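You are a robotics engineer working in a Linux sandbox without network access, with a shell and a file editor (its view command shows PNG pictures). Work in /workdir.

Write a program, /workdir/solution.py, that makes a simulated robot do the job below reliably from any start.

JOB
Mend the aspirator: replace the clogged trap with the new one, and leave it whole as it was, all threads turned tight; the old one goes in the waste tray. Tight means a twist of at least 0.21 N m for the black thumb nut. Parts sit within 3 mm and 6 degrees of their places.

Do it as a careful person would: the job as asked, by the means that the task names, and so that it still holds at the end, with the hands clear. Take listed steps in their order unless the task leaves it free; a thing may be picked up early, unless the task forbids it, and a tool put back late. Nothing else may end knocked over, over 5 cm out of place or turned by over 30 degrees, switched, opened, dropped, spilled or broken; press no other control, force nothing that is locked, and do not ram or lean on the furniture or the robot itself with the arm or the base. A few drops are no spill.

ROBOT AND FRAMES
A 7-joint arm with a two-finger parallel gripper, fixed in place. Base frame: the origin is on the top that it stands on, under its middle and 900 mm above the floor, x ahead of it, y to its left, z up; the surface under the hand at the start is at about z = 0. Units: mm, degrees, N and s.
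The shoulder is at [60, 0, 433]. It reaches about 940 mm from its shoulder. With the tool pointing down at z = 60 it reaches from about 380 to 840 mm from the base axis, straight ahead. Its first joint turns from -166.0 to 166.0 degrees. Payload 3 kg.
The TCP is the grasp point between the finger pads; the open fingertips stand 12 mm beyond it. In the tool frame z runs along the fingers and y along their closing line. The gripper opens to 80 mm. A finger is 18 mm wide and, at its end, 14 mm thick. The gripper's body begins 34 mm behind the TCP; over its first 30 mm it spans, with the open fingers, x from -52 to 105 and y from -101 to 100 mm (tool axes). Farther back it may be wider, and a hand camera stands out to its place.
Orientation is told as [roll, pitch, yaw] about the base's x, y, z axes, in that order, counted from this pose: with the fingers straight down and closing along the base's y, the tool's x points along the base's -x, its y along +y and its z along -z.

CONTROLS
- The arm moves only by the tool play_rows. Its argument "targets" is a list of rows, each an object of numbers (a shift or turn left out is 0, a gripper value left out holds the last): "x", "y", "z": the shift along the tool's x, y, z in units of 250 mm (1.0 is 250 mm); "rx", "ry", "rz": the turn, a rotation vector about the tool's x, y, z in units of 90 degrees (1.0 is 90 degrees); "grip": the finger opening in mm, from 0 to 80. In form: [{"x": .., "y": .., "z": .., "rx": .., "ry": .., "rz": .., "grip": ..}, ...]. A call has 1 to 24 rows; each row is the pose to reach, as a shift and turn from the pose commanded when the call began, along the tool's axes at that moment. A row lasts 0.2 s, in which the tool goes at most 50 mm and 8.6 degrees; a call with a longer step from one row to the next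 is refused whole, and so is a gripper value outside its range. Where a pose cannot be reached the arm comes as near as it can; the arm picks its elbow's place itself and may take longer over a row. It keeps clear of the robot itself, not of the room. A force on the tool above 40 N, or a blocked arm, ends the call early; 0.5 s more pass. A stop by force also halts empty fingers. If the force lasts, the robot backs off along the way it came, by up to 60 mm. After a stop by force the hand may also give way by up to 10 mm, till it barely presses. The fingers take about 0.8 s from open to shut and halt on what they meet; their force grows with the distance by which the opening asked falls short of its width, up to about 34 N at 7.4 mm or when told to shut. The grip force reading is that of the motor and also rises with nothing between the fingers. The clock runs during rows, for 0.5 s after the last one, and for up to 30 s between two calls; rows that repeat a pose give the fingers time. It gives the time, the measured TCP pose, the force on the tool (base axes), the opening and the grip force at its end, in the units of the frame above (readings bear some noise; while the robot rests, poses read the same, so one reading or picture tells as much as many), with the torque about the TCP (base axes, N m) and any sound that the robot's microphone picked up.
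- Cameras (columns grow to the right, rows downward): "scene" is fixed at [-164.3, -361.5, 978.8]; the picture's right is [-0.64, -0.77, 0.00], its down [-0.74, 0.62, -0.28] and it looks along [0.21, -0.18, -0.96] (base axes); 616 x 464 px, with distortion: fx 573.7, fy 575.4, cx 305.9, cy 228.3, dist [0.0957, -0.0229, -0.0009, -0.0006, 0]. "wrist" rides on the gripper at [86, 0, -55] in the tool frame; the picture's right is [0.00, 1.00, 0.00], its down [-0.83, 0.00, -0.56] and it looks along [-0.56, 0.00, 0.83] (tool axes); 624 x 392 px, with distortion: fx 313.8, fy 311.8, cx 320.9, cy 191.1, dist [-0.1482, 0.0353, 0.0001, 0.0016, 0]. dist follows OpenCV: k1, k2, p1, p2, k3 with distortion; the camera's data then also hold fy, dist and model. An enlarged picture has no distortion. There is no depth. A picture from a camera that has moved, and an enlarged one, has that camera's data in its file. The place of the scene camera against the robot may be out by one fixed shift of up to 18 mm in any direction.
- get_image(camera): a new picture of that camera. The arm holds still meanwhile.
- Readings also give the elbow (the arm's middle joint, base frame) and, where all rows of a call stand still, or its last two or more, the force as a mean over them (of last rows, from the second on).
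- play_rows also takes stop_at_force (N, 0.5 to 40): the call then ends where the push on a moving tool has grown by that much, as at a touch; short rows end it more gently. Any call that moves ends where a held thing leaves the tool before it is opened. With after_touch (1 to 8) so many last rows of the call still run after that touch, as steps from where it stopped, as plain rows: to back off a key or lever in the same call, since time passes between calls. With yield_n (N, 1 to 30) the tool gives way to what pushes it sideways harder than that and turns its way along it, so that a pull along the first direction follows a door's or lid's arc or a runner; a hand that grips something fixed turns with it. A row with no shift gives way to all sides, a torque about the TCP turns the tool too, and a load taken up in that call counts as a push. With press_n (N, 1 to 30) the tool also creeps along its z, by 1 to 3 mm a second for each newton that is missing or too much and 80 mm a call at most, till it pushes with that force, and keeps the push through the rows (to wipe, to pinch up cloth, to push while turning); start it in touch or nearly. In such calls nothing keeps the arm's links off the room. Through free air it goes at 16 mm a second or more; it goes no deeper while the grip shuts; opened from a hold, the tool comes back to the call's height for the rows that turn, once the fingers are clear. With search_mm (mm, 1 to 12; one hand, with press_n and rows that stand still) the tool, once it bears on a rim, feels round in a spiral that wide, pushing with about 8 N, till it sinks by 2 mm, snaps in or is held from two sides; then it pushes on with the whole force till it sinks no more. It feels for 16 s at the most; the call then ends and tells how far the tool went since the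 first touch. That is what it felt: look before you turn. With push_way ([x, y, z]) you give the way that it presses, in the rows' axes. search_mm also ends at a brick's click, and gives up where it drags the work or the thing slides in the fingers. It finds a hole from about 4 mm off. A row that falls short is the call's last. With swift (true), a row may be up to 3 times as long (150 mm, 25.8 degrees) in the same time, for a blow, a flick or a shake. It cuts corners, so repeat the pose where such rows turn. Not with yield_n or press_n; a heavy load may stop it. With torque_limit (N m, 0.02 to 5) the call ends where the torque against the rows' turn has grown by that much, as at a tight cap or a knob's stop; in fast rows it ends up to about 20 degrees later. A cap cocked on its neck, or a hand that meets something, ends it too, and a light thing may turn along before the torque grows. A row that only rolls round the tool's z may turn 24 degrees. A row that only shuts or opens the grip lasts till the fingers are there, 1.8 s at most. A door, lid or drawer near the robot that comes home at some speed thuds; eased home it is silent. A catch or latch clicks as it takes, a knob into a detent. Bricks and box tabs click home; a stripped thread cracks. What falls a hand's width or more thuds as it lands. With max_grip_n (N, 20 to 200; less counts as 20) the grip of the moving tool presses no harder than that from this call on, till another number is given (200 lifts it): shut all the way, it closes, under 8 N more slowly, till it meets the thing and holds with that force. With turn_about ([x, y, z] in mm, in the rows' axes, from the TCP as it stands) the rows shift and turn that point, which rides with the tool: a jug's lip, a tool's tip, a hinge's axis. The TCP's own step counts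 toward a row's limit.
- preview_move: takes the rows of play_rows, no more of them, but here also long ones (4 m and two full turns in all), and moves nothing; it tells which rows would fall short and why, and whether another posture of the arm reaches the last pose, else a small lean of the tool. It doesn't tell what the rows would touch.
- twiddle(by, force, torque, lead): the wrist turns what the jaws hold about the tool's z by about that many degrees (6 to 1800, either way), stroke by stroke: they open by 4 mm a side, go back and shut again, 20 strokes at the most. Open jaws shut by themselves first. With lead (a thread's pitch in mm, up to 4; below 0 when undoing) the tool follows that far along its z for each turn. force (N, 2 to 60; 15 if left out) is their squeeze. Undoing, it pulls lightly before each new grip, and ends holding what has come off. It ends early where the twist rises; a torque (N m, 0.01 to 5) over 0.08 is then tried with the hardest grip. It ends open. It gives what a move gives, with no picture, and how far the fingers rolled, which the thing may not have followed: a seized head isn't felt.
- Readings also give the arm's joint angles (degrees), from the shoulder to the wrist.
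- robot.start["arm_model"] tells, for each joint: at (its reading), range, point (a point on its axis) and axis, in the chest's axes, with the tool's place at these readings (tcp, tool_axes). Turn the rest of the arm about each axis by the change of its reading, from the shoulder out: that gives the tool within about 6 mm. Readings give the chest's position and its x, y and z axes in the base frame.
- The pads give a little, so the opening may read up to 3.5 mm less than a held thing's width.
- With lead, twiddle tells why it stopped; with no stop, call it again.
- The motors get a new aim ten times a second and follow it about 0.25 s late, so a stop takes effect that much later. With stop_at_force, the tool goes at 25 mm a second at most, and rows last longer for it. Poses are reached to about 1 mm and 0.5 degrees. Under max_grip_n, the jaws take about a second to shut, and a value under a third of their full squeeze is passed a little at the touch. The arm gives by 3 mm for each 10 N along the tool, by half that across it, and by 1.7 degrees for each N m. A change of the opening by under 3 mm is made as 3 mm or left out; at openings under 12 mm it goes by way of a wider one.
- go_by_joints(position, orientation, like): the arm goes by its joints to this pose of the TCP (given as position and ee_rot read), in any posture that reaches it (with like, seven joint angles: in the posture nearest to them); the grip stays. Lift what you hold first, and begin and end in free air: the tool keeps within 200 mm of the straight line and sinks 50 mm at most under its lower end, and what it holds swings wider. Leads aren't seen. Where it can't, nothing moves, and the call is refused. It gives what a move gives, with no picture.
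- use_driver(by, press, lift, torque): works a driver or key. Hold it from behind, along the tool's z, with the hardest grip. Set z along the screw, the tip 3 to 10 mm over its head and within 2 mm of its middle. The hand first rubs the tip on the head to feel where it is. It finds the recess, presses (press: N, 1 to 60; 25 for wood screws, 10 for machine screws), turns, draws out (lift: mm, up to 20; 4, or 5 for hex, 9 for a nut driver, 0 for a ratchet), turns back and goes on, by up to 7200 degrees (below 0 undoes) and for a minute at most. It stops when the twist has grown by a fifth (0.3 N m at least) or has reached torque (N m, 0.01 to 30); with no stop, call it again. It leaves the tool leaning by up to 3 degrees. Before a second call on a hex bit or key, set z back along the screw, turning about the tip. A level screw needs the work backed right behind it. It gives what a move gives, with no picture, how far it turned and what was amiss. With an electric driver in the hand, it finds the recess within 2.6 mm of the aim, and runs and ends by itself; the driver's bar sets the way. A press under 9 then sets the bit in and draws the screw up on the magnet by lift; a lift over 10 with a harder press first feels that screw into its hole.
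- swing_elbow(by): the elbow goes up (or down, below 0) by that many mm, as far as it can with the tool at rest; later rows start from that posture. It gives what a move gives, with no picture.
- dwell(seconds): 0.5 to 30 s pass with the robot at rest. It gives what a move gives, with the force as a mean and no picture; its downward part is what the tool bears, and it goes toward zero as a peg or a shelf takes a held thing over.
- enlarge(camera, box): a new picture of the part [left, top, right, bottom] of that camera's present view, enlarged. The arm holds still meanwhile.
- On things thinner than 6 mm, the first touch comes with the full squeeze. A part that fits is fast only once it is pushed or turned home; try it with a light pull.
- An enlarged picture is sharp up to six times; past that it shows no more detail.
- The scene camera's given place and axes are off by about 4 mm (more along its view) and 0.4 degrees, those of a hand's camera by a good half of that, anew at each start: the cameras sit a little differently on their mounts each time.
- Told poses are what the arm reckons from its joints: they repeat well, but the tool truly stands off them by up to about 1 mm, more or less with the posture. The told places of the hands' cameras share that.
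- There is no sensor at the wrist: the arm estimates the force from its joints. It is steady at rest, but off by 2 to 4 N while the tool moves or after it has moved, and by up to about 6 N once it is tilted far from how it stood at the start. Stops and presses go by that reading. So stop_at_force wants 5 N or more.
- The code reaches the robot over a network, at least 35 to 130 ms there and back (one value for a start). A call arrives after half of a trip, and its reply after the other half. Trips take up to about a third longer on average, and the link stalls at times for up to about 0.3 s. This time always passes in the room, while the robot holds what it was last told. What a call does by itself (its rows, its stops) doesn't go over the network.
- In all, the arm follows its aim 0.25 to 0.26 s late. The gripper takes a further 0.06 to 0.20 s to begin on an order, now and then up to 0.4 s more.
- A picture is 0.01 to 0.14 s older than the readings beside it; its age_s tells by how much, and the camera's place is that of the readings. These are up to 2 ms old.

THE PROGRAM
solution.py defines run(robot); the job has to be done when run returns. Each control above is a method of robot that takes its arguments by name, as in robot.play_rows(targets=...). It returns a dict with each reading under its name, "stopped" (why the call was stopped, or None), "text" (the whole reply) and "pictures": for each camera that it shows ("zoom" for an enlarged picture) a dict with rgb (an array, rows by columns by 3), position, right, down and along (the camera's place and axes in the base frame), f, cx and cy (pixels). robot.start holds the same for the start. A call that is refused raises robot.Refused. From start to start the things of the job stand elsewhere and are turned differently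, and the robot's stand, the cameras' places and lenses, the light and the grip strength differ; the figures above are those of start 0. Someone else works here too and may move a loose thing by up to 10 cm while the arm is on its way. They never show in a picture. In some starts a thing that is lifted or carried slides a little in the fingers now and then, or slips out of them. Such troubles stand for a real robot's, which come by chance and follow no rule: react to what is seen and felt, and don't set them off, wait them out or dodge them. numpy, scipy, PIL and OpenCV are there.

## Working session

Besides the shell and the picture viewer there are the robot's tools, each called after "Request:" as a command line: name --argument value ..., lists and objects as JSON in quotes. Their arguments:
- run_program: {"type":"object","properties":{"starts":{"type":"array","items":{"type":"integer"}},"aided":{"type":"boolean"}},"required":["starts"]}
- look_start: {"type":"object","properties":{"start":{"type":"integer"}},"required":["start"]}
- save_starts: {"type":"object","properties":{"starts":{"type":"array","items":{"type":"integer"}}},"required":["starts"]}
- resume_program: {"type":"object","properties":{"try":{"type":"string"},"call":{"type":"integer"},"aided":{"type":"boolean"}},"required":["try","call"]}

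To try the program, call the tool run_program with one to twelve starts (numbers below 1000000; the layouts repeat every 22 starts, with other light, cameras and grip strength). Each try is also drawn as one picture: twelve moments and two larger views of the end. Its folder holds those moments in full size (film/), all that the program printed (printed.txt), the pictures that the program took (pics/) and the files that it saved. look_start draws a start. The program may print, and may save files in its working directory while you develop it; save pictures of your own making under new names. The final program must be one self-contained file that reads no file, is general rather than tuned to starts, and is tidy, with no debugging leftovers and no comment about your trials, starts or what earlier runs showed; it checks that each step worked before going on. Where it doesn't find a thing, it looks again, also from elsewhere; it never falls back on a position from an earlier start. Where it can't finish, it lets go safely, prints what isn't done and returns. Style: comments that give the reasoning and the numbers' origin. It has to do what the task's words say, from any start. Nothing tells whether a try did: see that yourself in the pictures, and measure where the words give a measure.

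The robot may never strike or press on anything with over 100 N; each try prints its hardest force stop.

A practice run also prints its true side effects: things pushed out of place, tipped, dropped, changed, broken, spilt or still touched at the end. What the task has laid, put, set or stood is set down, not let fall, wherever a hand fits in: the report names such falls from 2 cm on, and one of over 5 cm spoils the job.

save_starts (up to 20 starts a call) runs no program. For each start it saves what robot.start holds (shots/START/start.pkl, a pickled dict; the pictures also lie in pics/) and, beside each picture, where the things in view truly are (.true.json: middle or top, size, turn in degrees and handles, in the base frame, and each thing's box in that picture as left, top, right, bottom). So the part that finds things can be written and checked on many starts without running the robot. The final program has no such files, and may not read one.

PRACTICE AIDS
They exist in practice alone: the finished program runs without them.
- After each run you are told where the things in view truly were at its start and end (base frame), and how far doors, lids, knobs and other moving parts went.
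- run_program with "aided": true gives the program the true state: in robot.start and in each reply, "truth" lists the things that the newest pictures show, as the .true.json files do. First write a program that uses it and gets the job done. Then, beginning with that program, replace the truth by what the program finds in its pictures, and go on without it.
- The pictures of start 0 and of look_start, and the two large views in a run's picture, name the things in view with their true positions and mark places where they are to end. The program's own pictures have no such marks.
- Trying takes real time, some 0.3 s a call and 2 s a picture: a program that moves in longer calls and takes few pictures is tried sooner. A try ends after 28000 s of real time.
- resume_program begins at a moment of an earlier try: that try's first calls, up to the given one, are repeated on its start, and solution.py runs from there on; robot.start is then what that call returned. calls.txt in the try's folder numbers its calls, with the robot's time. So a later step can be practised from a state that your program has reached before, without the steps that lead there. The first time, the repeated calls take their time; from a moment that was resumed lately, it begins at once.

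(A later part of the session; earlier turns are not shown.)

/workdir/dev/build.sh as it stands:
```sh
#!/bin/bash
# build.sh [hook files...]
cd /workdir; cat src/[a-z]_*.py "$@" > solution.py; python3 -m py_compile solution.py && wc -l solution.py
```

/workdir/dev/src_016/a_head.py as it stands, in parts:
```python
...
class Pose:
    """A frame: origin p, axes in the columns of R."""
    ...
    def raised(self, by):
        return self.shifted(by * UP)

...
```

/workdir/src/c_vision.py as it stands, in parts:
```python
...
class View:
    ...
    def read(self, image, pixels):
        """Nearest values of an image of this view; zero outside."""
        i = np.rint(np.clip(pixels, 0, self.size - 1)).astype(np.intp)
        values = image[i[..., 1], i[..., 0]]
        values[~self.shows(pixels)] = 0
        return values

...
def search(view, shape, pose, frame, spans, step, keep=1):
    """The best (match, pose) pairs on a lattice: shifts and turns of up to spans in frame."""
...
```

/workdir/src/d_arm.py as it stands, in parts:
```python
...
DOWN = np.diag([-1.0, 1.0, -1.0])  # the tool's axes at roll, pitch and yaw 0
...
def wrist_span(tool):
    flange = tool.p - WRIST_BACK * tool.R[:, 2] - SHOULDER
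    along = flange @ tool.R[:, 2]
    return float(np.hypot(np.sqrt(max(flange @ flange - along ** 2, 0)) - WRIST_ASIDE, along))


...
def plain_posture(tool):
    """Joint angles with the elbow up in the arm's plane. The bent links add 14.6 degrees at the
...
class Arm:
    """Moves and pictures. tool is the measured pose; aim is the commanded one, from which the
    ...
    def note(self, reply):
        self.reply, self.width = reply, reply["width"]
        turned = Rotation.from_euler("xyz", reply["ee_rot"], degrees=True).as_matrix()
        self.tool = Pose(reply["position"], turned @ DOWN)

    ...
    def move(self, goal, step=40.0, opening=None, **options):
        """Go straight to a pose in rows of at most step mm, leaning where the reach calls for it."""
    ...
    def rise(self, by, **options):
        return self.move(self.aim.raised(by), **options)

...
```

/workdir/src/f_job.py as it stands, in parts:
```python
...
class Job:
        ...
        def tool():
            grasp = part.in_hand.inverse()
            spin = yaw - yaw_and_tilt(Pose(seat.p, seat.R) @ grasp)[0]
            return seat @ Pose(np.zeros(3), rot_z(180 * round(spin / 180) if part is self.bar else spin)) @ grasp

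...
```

Request:
run_program --starts '[48,49,50,51,60,55,56,57,59,61,62,63]'

```text
start 48: the program ran to its end; ended at 1104 s after 723 calls; force stops 0; side effects: none; picture: runs/017_start48/film.png
truly, at the start (base frame, mm): new trap middle [552.0, 104.0, 40.0], turned 171.0 degrees; blue baffle middle [435.0, 182.0, 107.0], turned -148.0 degrees; clear dome middle [435.0, 182.0, 117.0], turned -148.0 degrees; clamp bar middle [435.0, 182.0, 136.0], turned -148.0 degrees; black thumb nut middle [481.0, 211.0, 149.0], turned -148.0 degrees; black thumb nut middle [390.0, 153.0, 149.0], turned -148.0 degrees; suction waste top [272.0, 20.0, 12.0], turned -148.0 degrees; leaflet middle [627.0, -58.0, 133.0], turned -149.0 degrees; waste tray middle [272.0, 20.0, 22.0], turned -148.0 degrees; folded scrub top middle [167.0, -286.0, 29.0], turned -146.0 degrees
truly, at the end (base frame, mm): blue baffle middle [435.0, 182.0, 107.0], turned -148.0 degrees; clear dome middle [435.0, 182.0, 117.0], turned -147.0 degrees; clamp bar middle [435.0, 182.0, 136.0], turned -148.0 degrees; black thumb nut middle [481.0, 211.0, 149.0], turned 47.0 degrees; black thumb nut middle [390.0, 154.0, 149.0], turned -43.0 degrees; clogged trap middle [307.0, 0.0, 44.0], turned -180.0 degrees; suction waste top [272.0, 20.0, 12.0], turned -148.0 degrees; waste tray middle [272.0, 20.0, 22.0], turned -148.0 degrees; aspirator middle [439.0, 176.0, 81.0], turned -148.0 degrees; aspirator board middle [435.0, 182.0, 4.0], turned -148.0 degrees; leaflet middle [627.0, -58.0, 133.0], turned -149.0 degrees; folded scrub top middle [167.0, -286.0, 29.0], turned -146.0 degrees; folded scrub top middle [173.0, -289.0, 9.0], turned -149.0 degrees
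sim 1103.7 real 2204 cpu 47

start 49: the program ran to its end; ended at 1077 s after 726 calls; force stops 0; side effects: none; picture: runs/017_start49/film.png
truly, at the start (base frame, mm): new trap middle [276.0, 714.0, 40.0], turned -54.0 degrees; blue baffle middle [157.0, 507.0, 107.0], turned -98.0 degrees; clear dome middle [157.0, 507.0, 117.0], turned -98.0 degrees; clamp bar middle [157.0, 507.0, 136.0], turned -98.0 degrees; black thumb nut middle [165.0, 560.0, 149.0], turned -98.0 degrees; black thumb nut middle [150.0, 453.0, 149.0], turned -98.0 degrees; suction waste top [176.0, 277.0, 12.0], turned -98.0 degrees; aspirator middle [165.0, 506.0, 81.0], turned -98.0 degrees; leaflet middle [468.0, 404.0, 133.0], turned -91.0 degrees; aspirator board middle [157.0, 507.0, 4.0], turned -98.0 degrees; waste tray middle [176.0, 277.0, 22.0], turned -98.0 degrees
truly, at the end (base frame, mm): blue baffle middle [157.0, 507.0, 107.0], turned -98.0 degrees; clear dome middle [157.0, 506.0, 117.0], turned -98.0 degrees; clamp bar middle [158.0, 506.0, 136.0], turned -98.0 degrees; black thumb nut middle [164.0, 560.0, 149.0], turned 111.0 degrees; black thumb nut middle [150.0, 453.0, 149.0], turned -10.0 degrees; clogged trap middle [206.0, 289.0, 44.0], turned -117.0 degrees; suction waste top [176.0, 277.0, 12.0], turned -98.0 degrees; waste tray middle [176.0, 277.0, 22.0], turned -98.0 degrees; aspirator middle [165.0, 505.0, 81.0], turned -98.0 degrees; leaflet middle [468.0, 404.0, 133.0], turned -91.0 degrees; aspirator board middle [157.0, 507.0, 4.0], turned -98.0 degrees; folded scrub top middle [341.0, -1.0, 29.0], turned -97.0 degrees; folded scrub top middle [348.0, 2.0, 9.0], turned -99.0 degrees
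sim 1076.9 real 2128 cpu 48

start 50: the program ran to its end; ended at 951 s after 597 calls; force stops 0; side effects: none; picture: runs/017_start50/film.png
truly, at the start (base frame, mm): new trap middle [261.0, -333.0, 40.0], turned -102.0 degrees; blue baffle middle [160.0, -492.0, 107.0], turned -80.0 degrees; clear dome middle [160.0, -492.0, 117.0], turned -80.0 degrees; clamp bar middle [161.0, -492.0, 136.0], turned -80.0 degrees; black thumb nut middle [151.0, -439.0, 149.0], turned -80.0 degrees; black thumb nut middle [170.0, -545.0, 149.0], turned -80.0 degrees; suction waste top [250.0, -704.0, 12.0], turned -80.0 degrees; leaflet middle [487.0, -458.0, 133.0], turned -72.0 degrees; aspirator middle [168.0, -491.0, 81.0], turned -80.0 degrees; rumpled scrub top middle [289.0, 21.0, 44.0], its own corners (two of the hem, then the upper outer ends) [[314.0, -70.0, 3.0], [268.0, 28.0, 2.0], [430.0, -35.0, 12.0], [242.0, -58.0, 1.0]], the middle of its top edge [301.0, 135.0, 5.0], 12% lying open; aspirator board middle [161.0, -492.0, 4.0], turned -80.0 degrees
truly, at the end (base frame, mm): blue baffle middle [160.0, -493.0, 107.0], turned -80.0 degrees; clear dome middle [160.0, -493.0, 117.0], turned -80.0 degrees; clamp bar middle [160.0, -492.0, 136.0], turned -80.0 degrees; black thumb nut middle [151.0, -439.0, 149.0], turned 93.0 degrees; black thumb nut middle [170.0, -545.0, 149.0], turned 69.0 degrees; clogged trap middle [251.0, -704.0, 44.0], turned -75.0 degrees; suction waste top [250.0, -704.0, 12.0], turned -80.0 degrees; waste tray middle [250.0, -704.0, 22.0], turned -80.0 degrees; aspirator middle [168.0, -490.0, 81.0], turned -80.0 degrees; aspirator board middle [160.0, -492.0, 4.0], turned -80.0 degrees; leaflet middle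 [487.0, -458.0, 133.0], turned -72.0 degrees; folded scrub top middle [493.0, -918.0, 29.0], turned -79.0 degrees; folded scrub top middle [498.0, -913.0, 9.0], turned -81.0 degrees
sim 951.0 real 1936 cpu 48

start 51: the program ran to its end; ended at 1065 s after 677 calls; force stops 0; side effects: none; picture: runs/017_start51/film.png
truly, at the start (base frame, mm): new trap middle [592.0, 440.0, 40.0], turned 174.0 degrees; blue baffle middle [390.0, 386.0, 107.0], turned -127.0 degrees; clear dome middle [390.0, 386.0, 117.0], turned -127.0 degrees; clamp bar middle [390.0, 386.0, 136.0], turned -127.0 degrees; black thumb nut middle [422.0, 429.0, 149.0], turned -127.0 degrees; black thumb nut middle [357.0, 343.0, 149.0], turned -127.0 degrees; suction waste top [294.0, 177.0, 12.0], turned -127.0 degrees; folded scrub top middle [301.0, -147.0, 29.0], turned -126.0 degrees; leaflet middle [643.0, 206.0, 133.0], turned -122.0 degrees; folded scrub top middle [308.0, -147.0, 9.0], turned -129.0 degrees; waste tray middle [294.0, 177.0, 22.0], turned -127.0 degrees
truly, at the end (base frame, mm): blue baffle middle [391.0, 386.0, 107.0], turned -11.0 degrees; clear dome middle [391.0, 385.0, 117.0], turned -127.0 degrees; clamp bar middle [390.0, 386.0, 136.0], turned -127.0 degrees; black thumb nut middle [422.0, 429.0, 149.0], turned -106.0 degrees; black thumb nut middle [357.0, 343.0, 149.0], turned 20.0 degrees; clogged trap middle [328.0, 168.0, 44.0], turned -148.0 degrees; suction waste top [294.0, 177.0, 12.0], turned -127.0 degrees; waste tray middle [294.0, 177.0, 22.0], turned -127.0 degrees; aspirator middle [396.0, 381.0, 81.0], turned -127.0 degrees; aspirator board middle [390.0, 386.0, 4.0], turned -127.0 degrees; leaflet middle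 [643.0, 206.0, 133.0], turned -122.0 degrees; folded scrub top middle [301.0, -147.0, 29.0], turned -126.0 degrees; folded scrub top middle [308.0, -147.0, 9.0], turned -129.0 degrees
Trying again to take off the thumb nut: it slipped out of the fingers
Trying again to fit the baffle: the baffle has moved
sim 1064.9 real 2000 cpu 52

start 60: the program ran to its end; ended at 1007 s after 655 calls; force stops 0; side effects: none; picture: runs/017_start60/film.png
truly, at the start (base frame, mm): new trap middle [182.0, -270.0, 40.0], turned -36.0 degrees; blue baffle middle [59.0, -453.0, 107.0], turned -94.0 degrees; clear dome middle [59.0, -453.0, 117.0], turned -94.0 degrees; clamp bar middle [59.0, -453.0, 136.0], turned -94.0 degrees; black thumb nut middle [63.0, -399.0, 149.0], turned -94.0 degrees; black thumb nut middle [55.0, -507.0, 149.0], turned -94.0 degrees; suction waste top [93.0, -681.0, 12.0], turned -94.0 degrees; aspirator middle [66.0, -453.0, 81.0], turned -94.0 degrees; leaflet middle [374.0, -461.0, 133.0], turned -95.0 degrees; aspirator board middle [59.0, -453.0, 4.0], turned -94.0 degrees; waste tray middle [93.0, -681.0, 22.0], turned -94.0 degrees
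truly, at the end (base frame, mm): blue baffle middle [59.0, -453.0, 107.0], turned -94.0 degrees; clear dome middle [59.0, -453.0, 117.0], turned -94.0 degrees; clamp bar middle [59.0, -453.0, 136.0], turned -94.0 degrees; black thumb nut middle [63.0, -399.0, 149.0], turned 75.0 degrees; black thumb nut middle [55.0, -507.0, 149.0], turned 40.0 degrees; clogged trap middle [94.0, -681.0, 44.0], turned -87.0 degrees; suction waste top [93.0, -681.0, 12.0], turned -94.0 degrees; waste tray middle [93.0, -681.0, 22.0], turned -94.0 degrees; aspirator middle [66.0, -453.0, 81.0], turned -94.0 degrees; aspirator board middle [59.0, -453.0, 4.0], turned -94.0 degrees; leaflet middle [374.0, -461.0, 133.0], turned -95.0 degrees; folded scrub top middle [276.0, -947.0, 29.0], turned -93.0 degrees; folded scrub top middle [282.0, -944.0, 9.0], turned -95.0 degrees
sim 1007.4 real 2014 cpu 47

start 55: the program ran to its end; ended at 1036 s after 676 calls; force stops 0; side effects: none; picture: runs/017_start55/film.png
truly, at the start (base frame, mm): new trap middle [259.0, -719.0, 40.0], turned -85.0 degrees; blue baffle middle [197.0, -470.0, 107.0], turned 122.0 degrees; clear dome middle [197.0, -470.0, 117.0], turned 122.0 degrees; clamp bar middle [197.0, -471.0, 136.0], turned 122.0 degrees; black thumb nut middle [226.0, -516.0, 149.0], turned 122.0 degrees; black thumb nut middle [168.0, -425.0, 149.0], turned 122.0 degrees; suction waste top [35.0, -307.0, 12.0], turned 122.0 degrees; leaflet middle [-28.0, -671.0, 133.0], turned 114.0 degrees; aspirator middle [191.0, -474.0, 81.0], turned 122.0 degrees; waste tray middle [35.0, -307.0, 22.0], turned 122.0 degrees; aspirator board middle [197.0, -470.0, 4.0], turned 122.0 degrees
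truly, at the end (base frame, mm): blue baffle middle [197.0, -471.0, 107.0], turned 122.0 degrees; clear dome middle [197.0, -471.0, 117.0], turned 122.0 degrees; clamp bar middle [197.0, -471.0, 136.0], turned 122.0 degrees; black thumb nut middle [226.0, -516.0, 149.0], turned -67.0 degrees; black thumb nut middle [168.0, -425.0, 149.0], turned 176.0 degrees; clogged trap middle [36.0, -324.0, 44.0], turned 86.0 degrees; suction waste top [35.0, -307.0, 12.0], turned 122.0 degrees; waste tray middle [35.0, -307.0, 22.0], turned 122.0 degrees; aspirator middle [191.0, -474.0, 81.0], turned 122.0 degrees; aspirator board middle [197.0, -470.0, 4.0], turned 122.0 degrees; leaflet middle [-28.0, -671.0, 133.0], turned 114.0 degrees; folded scrub top middle [-271.0, -200.0, 29.0], turned 123.0 degrees; folded scrub top middle [-273.0, -206.0, 9.0], turned 121.0 degrees
Trying again to take off the thumb nut: something is in the way
Trying again to screw on the thumb nut: it slipped out of the fingers
sim 1036.0 real 2043 cpu 50

start 56: the program ran to its end; ended at 1009 s after 658 calls; force stops 0; side effects: none; picture: runs/017_start56/film.png
truly, at the start (base frame, mm): new trap middle [716.0, 221.0, 40.0], turned -159.0 degrees; blue baffle middle [447.0, 190.0, 107.0], turned -148.0 degrees; clear dome middle [447.0, 190.0, 117.0], turned -148.0 degrees; clamp bar middle [447.0, 190.0, 136.0], turned -148.0 degrees; black thumb nut middle [493.0, 219.0, 149.0], turned -148.0 degrees; black thumb nut middle [401.0, 162.0, 149.0], turned -148.0 degrees; suction waste top [282.0, 29.0, 12.0], turned -148.0 degrees; aspirator middle [451.0, 184.0, 81.0], turned -148.0 degrees; aspirator board middle [447.0, 190.0, 4.0], turned -148.0 degrees
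truly, at the end (base frame, mm): blue baffle middle [447.0, 190.0, 107.0], turned -143.0 degrees; clear dome middle [447.0, 190.0, 117.0], turned -148.0 degrees; clamp bar middle [447.0, 190.0, 136.0], turned -148.0 degrees; black thumb nut middle [493.0, 219.0, 149.0], turned 40.0 degrees; black thumb nut middle [401.0, 162.0, 149.0], turned 20.0 degrees; clogged trap middle [316.0, 10.0, 44.0], turned -178.0 degrees; suction waste top [282.0, 29.0, 12.0], turned -148.0 degrees; waste tray middle [282.0, 29.0, 22.0], turned -148.0 degrees; leaflet middle [566.0, -78.0, 133.0], turned -137.0 degrees; aspirator middle [451.0, 184.0, 81.0], turned -148.0 degrees; aspirator board middle [447.0, 190.0, 4.0], turned -148.0 degrees; folded scrub top middle [174.0, -276.0, 29.0], turned -147.0 degrees; folded scrub top middle [181.0, -278.0, 9.0], turned -149.0 degrees
Trying again to fit the dome: it slipped out of the fingers
sim 1009.0 real 1993 cpu 49

start 57: the program ran to its end; ended at 976 s after 604 calls; force stops 0; side effects: none; picture: runs/017_start57/film.png
truly, at the start (base frame, mm): new trap middle [488.0, 383.0, 40.0], turned 30.0 degrees; blue baffle middle [359.0, 404.0, 107.0], turned -123.0 degrees; clear dome middle [359.0, 404.0, 117.0], turned -123.0 degrees; clamp bar middle [359.0, 404.0, 136.0], turned -123.0 degrees; black thumb nut middle [388.0, 449.0, 149.0], turned -123.0 degrees; black thumb nut middle [329.0, 358.0, 149.0], turned -123.0 degrees; suction waste top [278.0, 188.0, 12.0], turned -123.0 degrees; leaflet middle [614.0, 240.0, 133.0], turned -114.0 degrees
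truly, at the end (base frame, mm): blue baffle middle [359.0, 404.0, 107.0], turned -122.0 degrees; clear dome middle [358.0, 404.0, 117.0], turned -123.0 degrees; clamp bar middle [359.0, 403.0, 136.0], turned -123.0 degrees; black thumb nut middle [388.0, 449.0, 149.0], turned 52.0 degrees; black thumb nut middle [329.0, 358.0, 149.0], turned 32.0 degrees; clogged trap middle [314.0, 183.0, 44.0], turned -144.0 degrees; suction waste top [278.0, 188.0, 12.0], turned -123.0 degrees; waste tray middle [278.0, 188.0, 22.0], turned -123.0 degrees; aspirator middle [365.0, 399.0, 81.0], turned -123.0 degrees; aspirator board middle [359.0, 404.0, 4.0], turned -123.0 degrees; leaflet middle [614.0, 240.0, 133.0], turned -114.0 degrees; folded scrub top middle [309.0, -134.0, 29.0], turned -122.0 degrees; folded scrub top middle [316.0, -134.0, 9.0], turned -124.0 degrees
sim 975.8 real 1901 cpu 49

start 59: the program ran to its end; ended at 923 s after 609 calls; force stops 0; side effects: none; picture: runs/017_start59/film.png
truly, at the start (base frame, mm): new trap middle [241.0, -233.0, 40.0], turned -59.0 degrees; blue baffle middle [187.0, -486.0, 107.0], turned -77.0 degrees; clear dome middle [187.0, -486.0, 117.0], turned -77.0 degrees; clamp bar middle [187.0, -486.0, 136.0], turned -77.0 degrees; black thumb nut middle [174.0, -434.0, 149.0], turned -77.0 degrees; black thumb nut middle [199.0, -539.0, 149.0], turned -77.0 degrees; suction waste top [287.0, -694.0, 12.0], turned -77.0 degrees; leaflet middle [471.0, -481.0, 133.0], turned -77.0 degrees
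truly, at the end (base frame, mm): blue baffle middle [186.0, -487.0, 107.0], turned -88.0 degrees; clear dome middle [185.0, -487.0, 117.0], turned -77.0 degrees; clamp bar middle [187.0, -486.0, 136.0], turned -77.0 degrees; black thumb nut middle [174.0, -434.0, 149.0], turned -154.0 degrees; black thumb nut middle [199.0, -539.0, 149.0], turned 65.0 degrees; clogged trap middle [288.0, -694.0, 44.0], turned -72.0 degrees; suction waste top [287.0, -694.0, 12.0], turned -77.0 degrees; waste tray middle [287.0, -694.0, 22.0], turned -77.0 degrees; aspirator middle [194.0, -485.0, 81.0], turned -77.0 degrees; leaflet middle [471.0, -481.0, 133.0], turned -77.0 degrees; aspirator board middle [187.0, -487.0, 4.0], turned -77.0 degrees; folded scrub top middle [542.0, -894.0, 29.0], turned -75.0 degrees; folded scrub top middle [546.0, -888.0, 9.0], turned -78.0 degrees
sim 922.9 real 1905 cpu 48

start 61: the program ran to its end; ended at 1026 s after 688 calls; force stops 0; side effects: none; picture: runs/017_start61/film.png
truly, at the start (base frame, mm): new trap middle [286.0, -353.0, 40.0], turned 93.0 degrees; blue baffle middle [211.0, -511.0, 107.0], turned -76.0 degrees; clear dome middle [211.0, -511.0, 117.0], turned -76.0 degrees; clamp bar middle [211.0, -511.0, 136.0], turned -76.0 degrees; black thumb nut middle [199.0, -458.0, 149.0], turned -76.0 degrees; black thumb nut middle [224.0, -563.0, 149.0], turned -76.0 degrees; suction waste top [313.0, -718.0, 12.0], turned -76.0 degrees; aspirator middle [219.0, -509.0, 81.0], turned -76.0 degrees; aspirator board middle [211.0, -511.0, 4.0], turned -76.0 degrees; leaflet middle [488.0, -440.0, 133.0], turned -70.0 degrees
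truly, at the end (base frame, mm): blue baffle middle [211.0, -511.0, 107.0], turned -72.0 degrees; clear dome middle [211.0, -511.0, 117.0], turned -114.0 degrees; clamp bar middle [211.0, -511.0, 136.0], turned -77.0 degrees; black thumb nut middle [198.0, -458.0, 149.0], turned 67.0 degrees; black thumb nut middle [223.0, -563.0, 149.0], turned 49.0 degrees; clogged trap middle [302.0, -705.0, 44.0], turned -71.0 degrees; suction waste top [312.0, -718.0, 12.0], turned -76.0 degrees; waste tray middle [312.0, -718.0, 22.0], turned -76.0 degrees; aspirator middle [218.0, -509.0, 81.0], turned -77.0 degrees; aspirator board middle [211.0, -511.0, 4.0], turned -76.0 degrees; leaflet middle [488.0, -440.0, 133.0], turned -70.0 degrees; folded scrub top middle [568.0, -917.0, 29.0], turned -75.0 degrees; folded scrub top middle [572.0, -911.0, 9.0], turned -78.0 degrees
Trying again to fit the dome: the dome has moved
sim 1025.9 real 2095 cpu 50

start 62: the program ran to its end; ended at 939 s after 599 calls; force stops 0; side effects: none; picture: runs/017_start62/film.png
truly, at the start (base frame, mm): new trap middle [172.0, -334.0, 40.0], turned -10.0 degrees; blue baffle middle [78.0, -521.0, 107.0], turned -90.0 degrees; clear dome middle [78.0, -521.0, 117.0], turned -90.0 degrees; clamp bar middle [78.0, -521.0, 136.0], turned -90.0 degrees; black thumb nut middle [77.0, -467.0, 149.0], turned -90.0 degrees; black thumb nut middle [78.0, -575.0, 149.0], turned -90.0 degrees; suction waste top [129.0, -746.0, 12.0], turned -90.0 degrees; aspirator middle [85.0, -521.0, 81.0], turned -90.0 degrees; leaflet middle [379.0, -521.0, 133.0], turned -81.0 degrees; aspirator board middle [78.0, -521.0, 4.0], turned -90.0 degrees
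truly, at the end (base frame, mm): blue baffle middle [77.0, -522.0, 107.0], turned -90.0 degrees; clear dome middle [77.0, -522.0, 117.0], turned -90.0 degrees; clamp bar middle [78.0, -521.0, 136.0], turned -90.0 degrees; black thumb nut middle [78.0, -467.0, 149.0], turned -173.0 degrees; black thumb nut middle [78.0, -575.0, 149.0], turned 39.0 degrees; clogged trap middle [129.0, -734.0, 44.0], turned -85.0 degrees; suction waste top [129.0, -746.0, 12.0], turned -90.0 degrees; waste tray middle [129.0, -746.0, 22.0], turned -90.0 degrees; aspirator middle [85.0, -521.0, 81.0], turned -90.0 degrees; aspirator board middle [78.0, -521.0, 4.0], turned -90.0 degrees; leaflet middle [379.0, -521.0, 133.0], turned -81.0 degrees; folded scrub top middle [332.0, -998.0, 29.0], turned -88.0 degrees; folded scrub top middle [337.0, -994.0, 9.0], turned -91.0 degrees
sim 939.2 real 1861 cpu 48

start 63: the program ran to its end; ended at 977 s after 625 calls; force stops 0; side effects: none; picture: runs/017_start63/film.png
truly, at the start (base frame, mm): new trap middle [614.0, 193.0, 40.0], turned 163.0 degrees; blue baffle middle [489.0, 261.0, 107.0], turned -144.0 degrees; clear dome middle [489.0, 261.0, 117.0], turned -144.0 degrees; clamp bar middle [489.0, 261.0, 136.0], turned -144.0 degrees; black thumb nut middle [533.0, 293.0, 149.0], turned -144.0 degrees; black thumb nut middle [445.0, 229.0, 149.0], turned -144.0 degrees; suction waste top [337.0, 88.0, 12.0], turned -144.0 degrees; leaflet middle [674.0, 23.0, 133.0], turned -144.0 degrees
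truly, at the end (base frame, mm): blue baffle middle [490.0, 261.0, 107.0], turned -143.0 degrees; clear dome middle [490.0, 261.0, 117.0], turned -144.0 degrees; clamp bar middle [490.0, 261.0, 136.0], turned -144.0 degrees; black thumb nut middle [533.0, 293.0, 149.0], turned 52.0 degrees; black thumb nut middle [445.0, 229.0, 149.0], turned 103.0 degrees; clogged trap middle [368.0, 71.0, 44.0], turned -167.0 degrees; suction waste top [337.0, 88.0, 12.0], turned -144.0 degrees; waste tray middle [337.0, 88.0, 22.0], turned -144.0 degrees; aspirator middle [493.0, 255.0, 81.0], turned -144.0 degrees; aspirator board middle [489.0, 261.0, 4.0], turned -144.0 degrees; leaflet middle [674.0, 23.0, 133.0], turned -144.0 degrees; folded scrub top middle [251.0, -224.0, 29.0], turned -143.0 degrees; folded scrub top middle [257.0, -226.0, 9.0], turned -145.0 degrees
sim 976.6 real 1974 cpu 49
```

```bash
cd /workdir; cp -r src dev/src_017; python3 dev/sumup.py 017 | cut -c1-170
```

```text
017_start48 tight 36:0.37/0.42 36:0.02/0.35 9:0.11/0.45 24:0.34/0.49 2:0.43/0.50
   fit (76, 'fit_in/lower_onto/measure_hold', 'BAR') q0.8 at [1.0, 0.0, 163.0] d [-0.14, 0.3, 4.53] tilt 0.6
017_start49 tight 36:-0.00/0.18 27:0.20/0.39 36:0.34/0.44 7:0.29/0.60 5:0.16/0.48
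017_start50 tight 18:0.54/0.58 14:0.50/0.54 3:0.23/0.57
017_start51 tight 25:0.39/0.50 16:0.36/0.43 3:0.33/0.37
   153.9 park/set_down/go/travel/move [-129.3, -19.9, 133.4] [0.1, 0.2, -134.2] F [-1.0, -0.2, 0.6] T 0.12 w 0.0 q [37, 103] stopped in row 4: the held thing left the too
   fit (68, 'take/see', 'BAFFLE') q0.05 at [185.0, -80.0, 8.0] d [2.23, 4.05, 0.0] tilt 0.0
   fit (69, 'take/locate/see', 'BAFFLE') q0.08 at [172.0, -85.0, 8.0] d [-0.0, -9.85, 0.03] tilt 0.0
   fit (89, 'fit_in/lower_onto/measure_hold', 'BAR') q0.69 at [1.0, 0.0, 163.0] d [0.14, 0.07, 3.05] tilt 0.6
   fit (106, 'screw_on/lower_onto/measure_hold', 'NUT') q0.78 at [54.0, 1.0, 161.0] d [0.0, -0.25, 6.48] tilt 0.3
017_start55 tight 36:0.31/0.33 8:0.26/0.50 26:0.61/0.63 8:0.36/0.56
   648.3 take/rise/move [-140.5, -20.1, 43.1] [0.0, -0.1, 102.0] F [0.3, -1.0, -1.9] T 0.04 w 0.0 q [12, 103] stopped in row 5: the held thing left the tool; the commande
017_start56 tight 36:0.35/0.41 25:0.50/0.61 6:0.22/0.38
   558.9 fit_in/lower_onto/go/travel/rise/move [-250.5, 20.1, 175.6] [-0.1, 0.2, -27.9] F [0.0, 0.6, 1.8] T 0.09 w 3.7 q [10, 94] stopped in row 4: the held thing left th
   fit (71, 'take/locate/see', 'DOME') q0.21 at [-240.0, 26.0, 8.0] d [-0.1, 12.36, 0.07] tilt 0.0
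017_start57 tight 16:0.56/0.65 13:0.44/0.48 8:0.17/0.52
   fit (40, 'park/set_down/measure_hold', 'NUT') q0.79 at [130.0, -80.0, 29.0] d [-0.0, 0.57, 6.01] tilt 0.0
   fit (44, 'park/set_down/measure_hold', 'BAR') q0.87 at [-181.0, 41.0, 34.0] d [0.04, -0.0, 2.86] tilt 0.1
   fit (61, 'fit_in/lower_onto/measure_hold', 'TRAP') q0.88 at [1.0, -0.0, 108.0] d [-0.0, -0.06, 5.25] tilt 0.1
017_start59 tight 26:0.39/0.41 26:0.47/0.53 12:0.23/0.42
   718.9 screw_on/lower_onto/enter/move [54.0, 0.1, 167.6] [0.1, 0.1, 100.4] F [0.1, 2.6, 0.5] T 0.1 w 
017_start60 tight 28:0.41/0.51 36:-0.11/0.32 8:0.14/0.38 6:0.15/0.38
   fit (70, 'fit_in/lower_onto/measure_hold', 'DOME') q0.64 at [130.0, 60.0, 24.0] d [0.0, 0.39, 3.68] tilt 0.2
017_start61 tight 36:-0.03/0.21 14:0.35/0.43 27:0.39/0.48 14:0.21/0.68
   fit (69, 'take/see', 'DOME') q0.05 at [-175.0, 31.0, 8.0] d [3.21, -4.06, 0.07] tilt 0.0
   fit (70, 'take/locate/see', 'DOME') q0.06 at [-167.0, 31.0, 8.0] d [7.57, -10.8, -0.08] tilt 0.0
017_start62 tight 6:0.34/0.46 19:0.37/0.41 7:0.30/0.41
017_start63 tight 30:0.26/0.41 24:0.42/0.57 8:0.16/0.48
```

```bash
cd /workdir; n=$(grep -n "back_off" runs/017_start55/trace.txt | head -1 | cut -d: -f1); sed -n "$((n-9)),$((n+16))p" runs/017_start55/trace.txt | cut -c1-170
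```

```text
255.1 take/unscrew/rise/move [53.9, -0.3, 180.1] [0.1, -0.2, 100.2] F [0.2, -0.4, -2.0] T 0.03 w 28.8 q [55, 145]  
  fit 38 park/measure_hold NUT q 0.79 board [54.08, -0.01, 164.31] d [0.0, 0.34, 0.84] tilt 0.1 hand [0.03, 0.34, 15.79]
  fit 38 park/measure_hold NUT q 0.78 board [54.06, -0.11, 164.28] d [-0.02, 0.24, 0.86] tilt 0.3 hand [0.01, 0.24, 15.82]
257.1 park/go/travel/rise/move [54.0, 0.2, 193.6] [0.2, -0.2, 100.2] F [-0.5, -1.4, -2.1] T -0.01 w 28.8 q [59, 146]  
258.4 park/go/travel/move [130.1, -90.2, 194.1] [0.2, -0.2, 100.2] F [0.6, -0.4, -2.2] T 0.03 w 28.8 q [87, 163]  
259.3 park/go/travel/straighten/rise/move [129.6, -90.5, 196.1] [0.1, -0.2, 100.2] F [0.4, -0.5, -2.4] T 0.04 w 28.8 q [86, 162]  
260.6 park/go/travel/straighten/move [130.0, -90.6, 116.1] [0.2, -0.1, 100.3] F [-0.1, -0.3, -0.1] T 0.06 w 28.8 q [42, 154]  
  fit 39 park/glance TRAY q 0.73 board [224.86, 50.1, 8.0] d [-0.43, 0.55, 0.0] tilt 0.0 hand [-35.59, 165.54, 108.74]
265.5 park/set_down/go/travel/move [129.7, -89.9, 23.9] [0.2, -0.1, 100.3] F [-1.0, -0.1, -0.6] T 0.05 w 28.8 q [30, 142] stopped in row 6: the force on the tool changed 
267.9 back_off/rise/move [130.3, -91.2, 193.6] [0.2, -0.2, 100.3] F [0.7, -1.6, -1.1] T 0.01 w 28.8 q [85, 163]  
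  fit 40 park/measure_hold NUT q 0.77 board [130.5, -90.74, 178.02] d [-0.0, 0.08, -0.21] tilt 0.2 hand [0.03, 0.42, 15.58]
  fit 40 park/measure_hold NUT q 0.77 board [130.38, -90.86, 178.06] d [0.07, -0.07, -0.26] tilt 0.4 hand [0.1, 0.27, 15.54]
271.1 park/go/travel/move [-121.0, -90.3, 193.1] [0.2, -0.2, 130.2] F [0.1, 0.9, -1.4] T 0.08 w 28.8 q [54, 114]  
272.2 park/go/travel/straighten/rise/move [-120.0, -90.4, 273.4] [0.2, -0.2, 130.1] F [0.0, -0.1, -2.9] T 0.11 w 28.8 q [63, 114]  
274.8 park/go/travel/straighten [-120.3, -90.0, 274.3] [0.0, 0.1, 130.4] F [-1.6, -0.8, -1.9] T 0.06 w 28.8 q [0, 117]  
276.0 park/go/travel/straighten/move [-119.2, -90.9, 193.7] [0.0, 0.0, 130.4] F [0.6, 0.6, -1.5] T 0.16 w 28.8 q [0, 118]  
  fit 41 park/glance NUT q 0.58 board [-140.65, -20.61, 8.0] d [-0.89, -0.66, 0.0] tilt 0.0 hand [11.13, 72.7, 185.7]
  fit 41 park/glance TRAP q 0.53 board [-244.02, 79.26, 8.0] d [-0.68, 0.15, 0.0] tilt 0.0 hand [99.06, 186.39, 185.7]
282.5 park/set_down/go/travel/move [-118.9, -90.5, 51.6] [0.0, -0.1, 130.4] F [0.3, -0.7, 0.3] T 0.13 w 28.8 q [0, 111]  
  fit 42 park/set_down/measure_hold NUT q 0.77 board [-118.94, -90.41, 35.89] d [-0.0, -0.3, 0.13] tilt 0.0 hand [0.03, 0.12, 15.71]
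  fit 42 park/set_down/measure_hold NUT q 0.77 board [-119.0, -90.56, 35.94] d [0.07, -0.45, 0.08] tilt 0.6 hand [0.1, -0.03, 15.66]
284.9 park/set_down/move [-118.5, -90.6, 28.3] [0.0, -0.1, 130.4] F [0.2, 0.1, 0.0] T 0.09 w 28.8 q [0, 109]  
286.4 park/set_down/move [-118.6, -90.6, 23.5] [0.0, -0.1, 130.4] F [-0.3, -0.4, 0.6] T 0.07 w 28.8 q [0, 109] stopped in row 5: the force on the tool changed by as much 
287.4 park/set_down/let_go/grip [-118.5, -90.6, 23.4] [0.0, -0.1, 130.4] F [-0.2, -1.1, -1.0] T 0.07 w 46.0 q [0, 109]  
289.2 park/set_down/let_go/rise/move [-119.2, -90.1, 98.2] [0.0, -0.1, 130.4] F [-0.2, -0.5, -2.5] T 0.07 w 46.0 q [0, 114]  
290.4 take/locate/go/travel/rise/move [-119.1, -90.1, 190.6] [0.0, -0.1, 130.4] F [1.9, 0.0, -1.0] T 0.05 w 46.0 q [1, 118]  
```

```bash
cd /workdir; grep -nE " 25[5-9]\.| 26[0-1]\." runs/017_start55/calls.txt; cat > dev/x3.py <<'E'

def run(robot):
    arm=Arm(robot)
    print(arm.reply['joint angles'],arm.tool.p,wrist_span(arm.tool),wrist_span(arm.tool.raised(80)))
    arm.rise(80); print(arm.reply['text']); print({k:v for k,v in arm.reply.items() if k not in('text','pictures')})
    angles = Rotation.from_matrix(arm.aim.R @ DOWN).as_euler("xyz", degrees=True)
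    print(arm.aim.p,angles,plain_posture(arm.aim))
    try: print(robot.go_by_joints(position=arm.aim.p.tolist(), orientation=angles.tolist(),like=plain_posture(arm.aim))['text'])
    except robot.Refused as e: print('REFUSED',e)
E
dev/build.sh dev/x3.py
```

```text
139:139 255.1 s play_rows
140:140 255.2 s enlarge
141:141 257.1 s play_rows
142:142 258.4 s play_rows
143:143 259.3 s play_rows
144:144 260.6 s play_rows
145:145 260.7 s get_image
1433 solution.py
```

Request:
resume_program --try "017_start55" --call 142 --aided true

```text
start 55: the program crashed; ended at 258 s after 0 calls; force stops 0; side effects: suction nut is still touched; picture: runs/018_start55/film.png
truly, at the start (base frame, mm): new trap middle [259.0, -719.0, 40.0], turned -85.0 degrees; blue baffle middle [197.0, -470.0, 107.0], turned 122.0 degrees; clear dome middle [197.0, -470.0, 117.0], turned 122.0 degrees; clamp bar middle [197.0, -471.0, 136.0], turned 122.0 degrees; black thumb nut middle [226.0, -516.0, 149.0], turned 122.0 degrees; black thumb nut middle [168.0, -425.0, 149.0], turned 122.0 degrees; suction waste top [35.0, -307.0, 12.0], turned 122.0 degrees; leaflet middle [-28.0, -671.0, 133.0], turned 114.0 degrees; aspirator middle [191.0, -474.0, 81.0], turned 122.0 degrees; waste tray middle [35.0, -307.0, 22.0], turned 122.0 degrees; aspirator board middle [197.0, -470.0, 4.0], turned 122.0 degrees
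truly, at the end (base frame, mm): new trap middle [259.0, -720.0, 40.0], turned -85.0 degrees; blue baffle middle [197.0, -471.0, 107.0], turned 122.0 degrees; clear dome middle [197.0, -471.0, 117.0], turned 122.0 degrees; clamp bar middle [197.0, -471.0, 136.0], turned 122.0 degrees; black thumb nut middle [289.0, -579.0, 16.0], turned -37.0 degrees; black thumb nut middle [204.0, -312.0, 186.0], turned -43.0 degrees; suction waste top [35.0, -307.0, 12.0], turned 122.0 degrees; aspirator middle [191.0, -475.0, 81.0], turned 122.0 degrees; waste tray middle [35.0, -307.0, 22.0], turned 122.0 degrees; aspirator board middle [197.0, -471.0, 4.0], turned 122.0 degrees; leaflet middle [-28.0, -671.0, 133.0], turned 114.0 degrees
Traceback (most recent call last):
  File "solution.py", line 1427, in run
    arm=Arm(robot)
  File "solution.py", line 568, in __init__
    self.lens = robot.start["pictures"]["wrist"]
                ~~~~~~~~~~~~~~~~~~~~~~~^^^^^^^^^
KeyError: 'wrist'
```

```bash
cd /workdir; sed -i "s/^    arm=Arm(robot)/    robot.start['pictures']=robot.get_image(camera='wrist')['pictures']; arm=Arm(robot)/" dev/x3.py; dev/build.sh dev/x3.py
```

```text
1433 solution.py
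```

Request:
resume_program --try "017_start55" --call 142 --aided true

```text
start 55: the program ran to its end; ended at 260 s after 3 calls; force stops 0; side effects: suction nut is still touched; picture: runs/019_start55/film.png
truly, at the start (base frame, mm): new trap middle [259.0, -719.0, 40.0], turned -85.0 degrees; blue baffle middle [197.0, -470.0, 107.0], turned 122.0 degrees; clear dome middle [197.0, -470.0, 117.0], turned 122.0 degrees; clamp bar middle [197.0, -471.0, 136.0], turned 122.0 degrees; black thumb nut middle [226.0, -516.0, 149.0], turned 122.0 degrees; black thumb nut middle [168.0, -425.0, 149.0], turned 122.0 degrees; suction waste top [35.0, -307.0, 12.0], turned 122.0 degrees; leaflet middle [-28.0, -671.0, 133.0], turned 114.0 degrees; aspirator middle [191.0, -474.0, 81.0], turned 122.0 degrees; waste tray middle [35.0, -307.0, 22.0], turned 122.0 degrees; aspirator board middle [197.0, -470.0, 4.0], turned 122.0 degrees
truly, at the end (base frame, mm): new trap middle [259.0, -720.0, 40.0], turned -85.0 degrees; blue baffle middle [197.0, -471.0, 107.0], turned 122.0 degrees; clear dome middle [197.0, -471.0, 117.0], turned 122.0 degrees; clamp bar middle [197.0, -471.0, 136.0], turned 122.0 degrees; black thumb nut middle [289.0, -579.0, 16.0], turned -37.0 degrees; black thumb nut middle [205.0, -313.0, 189.0], turned -43.0 degrees; suction waste top [35.0, -307.0, 12.0], turned 122.0 degrees; aspirator middle [191.0, -475.0, 81.0], turned 122.0 degrees; waste tray middle [35.0, -307.0, 22.0], turned 122.0 degrees; aspirator board middle [197.0, -471.0, 4.0], turned 122.0 degrees; leaflet middle [-28.0, -671.0, 133.0], turned 114.0 degrees
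 mm and 0.0 degrees)
joints allow a turn about the tool's z of: [260.0, -80.0]
chest position: [0.0, 0.1, 433.0]
chest axes: [[1.0, 0.0, 0.0], [0.0, 1.0, 0.0], [0.0, 0.0, 1.0]]
{'stopped': None, 'time_s': 259.4, 'position': [204.1, -312.1, 196.3], 'ee_rot': [0.1, -0.2, 100.2], 'wrist_force': [0.1, 0.0, -2.6], 'wrist_torque': [0.07, 0.01, 0.08], 'width': 28.8, 'finger_force': 34.0, 'joint angles': [-163.8, 18.1, 86.5, 162.5, -49.1, 24.4, -131.2], 'elbow': [-16.0, -108.1, 732.3], 'out of reach, approached as far as the arm can': 'row 1 (row 1: joint 1 at its end (1 is at the shoulder); short by 25.0 mm and 0.0 degrees)', "joints allow a turn about the tool's z of": [260.0, -80.0], 'chest position': [0.0, 0.1, 433.0], 'chest axes': [[1.0, 0.0, 0.0], [0.0, 1.0, 0.0], [0.0, 0.0, 1.0]], 'truth': [{'name': 'new trap', 'centre': [259.0, -720.0, 40.0], 'size': [44.0, 44.0, 63.0], 'yaw': -85.0, 'tilt': 0, 'foot_top_z': [8.0, 71.0]}, {'name': 'blue baffle', 'centre': [197.0, -471.0, 107.0], 'size': [58.0, 58.0, 32.0], 'yaw': 122.0, 'tilt': 0, 'foot_top_z': [91.0, 122.0]}, {'name': 'clear dome', 'centre': [197.0, -471.0, 117.0], 'size': [58.0, 58.0, 28.0], 'yaw': 122.0, 'tilt': 0, 'foot_top_z': [103.0, 131.0]}, {'name': 'clamp bar', 'centre': [197.0, -471.0, 136.0], 'size': [136.0, 24.0, 10.0], 'yaw': 122.0, 'tilt': 0, 'foot_top_z': [131.0, 141.0]}, {'name': 'black thumb nut', 'centre': [289.0, -579.0, 16.0], 'size': [30.0, 30.0, 16.0], 'yaw': -37.0, 'tilt': 0, 'foot_top_z': [8.0, 24.0]}, {'name': 'black thumb nut', 'centre': [205.0, -313.0, 189.0], 'size': [30.0, 30.0, 16.0], 'yaw': -43.0, 'tilt': 0, 'foot_top_z': [180.0, 197.0]}, {'name': 'suction waste', 'top': [35.0, -307.0, 12.0], 'size': [94.0, 124.0], 'yaw': 122.0}, {'name': 'aspirator', 'centre': [191.0, -475.0, 81.0], 'size':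 [184.0, 141.0, 145.0], 'yaw': 122.0, 'tilt': 0, 'foot_top_z': [8.0, 153.0]}, {'name': 'waste tray', 'centre': [35.0, -307.0, 22.0], 'size': [100.0, 130.0, 28.0], 'yaw': 122.0, 'tilt': 0, 'foot_top_z': [8.0, 36.0]}, {'name': 'aspirator board', 'centre': [197.0, -471.0, 4.0], 'size': [620.0, 270.0, 8.0], 'yaw': 122.0, 'tilt': 0, 'foot_top_z': [0.0, 8.0]}, {'name': 'leaflet', 'centre': [-28.0, -671.0, 133.0], 'size': [420.0, 193.0, 265.0], 'yaw': 114.0, 'tilt': 0, 'foot_top_z': [0.0, 265.0]}]}
[ 203.6 -312.1  274.1] [  0.2  -0.2 100.2] [-65.29241830960957, -18.402949984449954, 0.0, 165.53220553897387, 0.0, 33.114468283360914, -165.4927673761115]
REFUSED it found no way there; nothing moved
```

```bash
cd /workdir; cat > dev/x3.py <<'E'

def run(robot):
    robot.start['pictures']=robot.get_image(camera='wrist')['pictures']; arm=Arm(robot)
    def show(t): r=arm.reply; print(t,r['time_s'],r['position'],r['ee_rot'],r['joint angles'],r['elbow'],r['stopped'],[(k,v) for k,v in r.items() if 'reach' in k or 'swung' in k])
    for k in range(2):
        try: arm.note(robot.swing_elbow(by=200)); show('swing')
        except robot.Refused as e: print('REFUSED',e)
    arm.rise(80); show('rise')
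    arm.rise(-80); show('sink')
E
dev/build.sh dev/x3.py
```

```text
1433 solution.py
```

Request:
resume_program --try "017_start55" --call 142 --aided true

```text
start 55: the program ran to its end; ended at 262 s after 5 calls; force stops 0; side effects: suction nut is still touched; picture: runs/020_start55/film.png
truly, at the start (base frame, mm): new trap middle [259.0, -719.0, 40.0], turned -85.0 degrees; blue baffle middle [197.0, -470.0, 107.0], turned 122.0 degrees; clear dome middle [197.0, -470.0, 117.0], turned 122.0 degrees; clamp bar middle [197.0, -471.0, 136.0], turned 122.0 degrees; black thumb nut middle [226.0, -516.0, 149.0], turned 122.0 degrees; black thumb nut middle [168.0, -425.0, 149.0], turned 122.0 degrees; suction waste top [35.0, -307.0, 12.0], turned 122.0 degrees; leaflet middle [-28.0, -671.0, 133.0], turned 114.0 degrees; aspirator middle [191.0, -474.0, 81.0], turned 122.0 degrees; waste tray middle [35.0, -307.0, 22.0], turned 122.0 degrees; aspirator board middle [197.0, -470.0, 4.0], turned 122.0 degrees
truly, at the end (base frame, mm): new trap middle [259.0, -720.0, 40.0], turned -85.0 degrees; blue baffle middle [197.0, -471.0, 107.0], turned 122.0 degrees; clear dome middle [197.0, -471.0, 117.0], turned 122.0 degrees; clamp bar middle [197.0, -471.0, 136.0], turned 122.0 degrees; black thumb nut middle [289.0, -579.0, 16.0], turned -37.0 degrees; black thumb nut middle [205.0, -313.0, 108.0], turned -43.0 degrees; suction waste top [35.0, -307.0, 12.0], turned 122.0 degrees; aspirator middle [191.0, -475.0, 81.0], turned 122.0 degrees; aspirator board middle [197.0, -471.0, 4.0], turned 122.0 degrees; waste tray middle [35.0, -307.0, 22.0], turned 122.0 degrees; leaflet middle [-28.0, -671.0, 133.0], turned 114.0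 degrees
swing 259.4 [203.6, -312.2, 194.0] [0.2, -0.1, 100.2] [-162.5, 11.6, 87.6, 163.9, -37.4, 19.5, -139.3] [21.0, -99.0, 742.1] None [('out of reach, approached as far as the arm can', 'row 1')]
swing 260.3 [203.6, -312.2, 194.1] [0.2, -0.1, 100.2] [-162.5, 11.6, 87.6, 163.9, -37.4, 19.5, -139.3] [21.0, -99.0, 742.1] None [('out of reach, approached as far as the arm can', 'row 1')]
rise 261.2 [204.1, -312.6, 196.0] [0.1, -0.1, 100.2] [-163.4, 18.1, 86.1, 162.4, -49.2, 24.3, -131.1] [-16.1, -107.9, 732.0] None [('out of reach, approached as far as the arm can', 'row 1 (row 1: joint 1 at its end (1 is at the shoulder); short by 25.0 mm and 0.0 degrees)')]
sink 262.4 [204.2, -312.5, 115.3] [0.2, -0.1, 100.3] [-124.8, 29.0, 42.3, 153.9, -79.0, 19.6, -108.2] [-12.0, -200.9, 679.9] None []
```

```bash
cd /workdir; python3 - <<'E'
import glob,re
for d in sorted(glob.glob('runs/01[4-7]_start*')):
    L=[l for l in open(d+'/trace.txt').read().split('\n') if re.search(r' q \[',l)]
    q=[eval(re.search(r' q (\[.*?\])',l)[1]) for l in L]
    ref=[L[i][:70]+str(q[i]) for i in range(len(L)-1) if 'straighten/rise' in L[i] and 'straighten/move' in L[i+1]]
    m=max(range(len(q)),key=lambda i:abs(q[i][0]))
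    if ref or abs(q[m][0])>80: print(d[5:],q[m],L[m][:75],ref)
E
```

```text
014_start23 [116, 159] 257.4 park/go/travel/straighten/rise/move [129.3, -80.6, 273.7] [-0.1, 0.2, ['257.4 park/go/travel/straighten/rise/move [129.3, -80.6, 273.7] [-0.1,[116, 159]']
014_start24 [118, 160] 256.9 park/go/travel/straighten/rise/move [129.9, -80.6, 273.3] [0.5, -0.2, ['256.9 park/go/travel/straighten/rise/move [129.9, -80.6, 273.3] [0.5, [118, 160]']
014_start25 [118, 161] 264.5 park/go/travel/straighten/rise/move [129.8, -79.3, 274.1] [0.3, -0.2, ['264.5 park/go/travel/straighten/rise/move [129.8, -79.3, 274.1] [0.3, [118, 161]']
014_start27 [109, 155] 243.4 park/go/travel/straighten/rise/move [129.9, -79.4, 274.4] [0.1, 0.0,  ['243.4 park/go/travel/straighten/rise/move [129.9, -79.4, 274.4] [0.1, [109, 155]']
014_start29 [-86, 146] 164.6 take/unscrew/over_nut/go/travel/straighten/rise/move [54.7, -0.1, 270 []
015_start34 [-117, 163] 1160.0 dispose/trap_in_tray/over_tray/go/travel/straighten/rise/_mv/move [2 []
015_start41 [-121, 163] 1004.2 dispose/trap_in_tray/over_tray/go/travel/straighten/rise/_mv/move [2 []
016_start46 [-120, 163] 1021.2 dispose/trap_in_tray/over_tray/go/travel/straighten/rise/move [208.8 []
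016_start49 [112, 155] 260.4 park/go/travel/straighten/rise/move [129.7, -79.3, 273.9] [0.0, 0.0,  []
016_start51 [113, 157] 256.9 park/go/travel/straighten/rise/move [130.4, -79.4, 274.3] [-0.2, 0.3, ['256.9 park/go/travel/straighten/rise/move [130.4, -79.4, 274.3] [-0.2,[113, 157]']
016_start52 [-121, 163] 990.7 dispose/trap_in_tray/over_tray/go/travel/straighten/rise/move [209.2, ['260.8 park/go/travel/straighten/rise/move [129.8, -80.6, 273.6] [0.1, [120, 159]']
016_start58 [113, 156] 28.1 find_kit/search_for/go/travel/straighten/rise/move [-170.5, -20.1, 350 []
017_start49 [112, 155] 253.6 park/go/travel/straighten/rise/move [129.7, -79.8, 273.7] [0.2, 0.1,  ['253.6 park/go/travel/straighten/rise/move [129.7, -79.8, 273.7] [0.2, [112, 155]']
017_start55 [87, 163] 258.4 park/go/travel/move [130.1, -90.2, 194.1] [0.2, -0.2, 100.2] F [0.6,  ['259.3 park/go/travel/straighten/rise/move [129.6, -90.5, 196.1] [0.1, [86, 162]']
017_start57 [108, 157] 271.5 park/go/travel/straighten/rise/move [129.8, -79.6, 274.2] [0.0, 0.1,  ['271.5 park/go/travel/straighten/rise/move [129.8, -79.6, 274.2] [0.0, [108, 157]']
017_start63 [116, 158] 262.4 park/go/travel/straighten/rise/move [129.1, -80.3, 274.6] [0.2, 0.0,  ['262.4 park/go/travel/straighten/rise/move [129.1, -80.3, 274.6] [0.2, [116, 158]']
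```

```bash
cd /workdir; cat > dev/x3.py <<'E'

def run(robot):
    robot.start['pictures']=robot.get_image(camera='wrist')['pictures']; arm=Arm(robot); home=arm.aim
    def show(t): r=arm.reply; print(t,r['time_s'],r['position'],r['ee_rot'],[int(a) for a in r['joint angles']],r['elbow'][2],r['stopped'],[v for k,v in r.items() if 'reach' in k or 'swung' in k])
    show('start')
    for k in range(2):
        try: arm.note(robot.swing_elbow(by=200)); show('swing')
        except robot.Refused as e: print('REFUSED',e)
    arm.move(Pose([203.6,-312.2,194],arm.aim.R)); show('in')
    arm.rise(-120); show('sink')
    arm.rise(120); show('rise')
    arm.move(home); show('out')
    arm.move(Pose([203.6,-312.2,194],arm.aim.R)); show('in')
E
dev/build.sh dev/x3.py
```

```text
1437 solution.py
```

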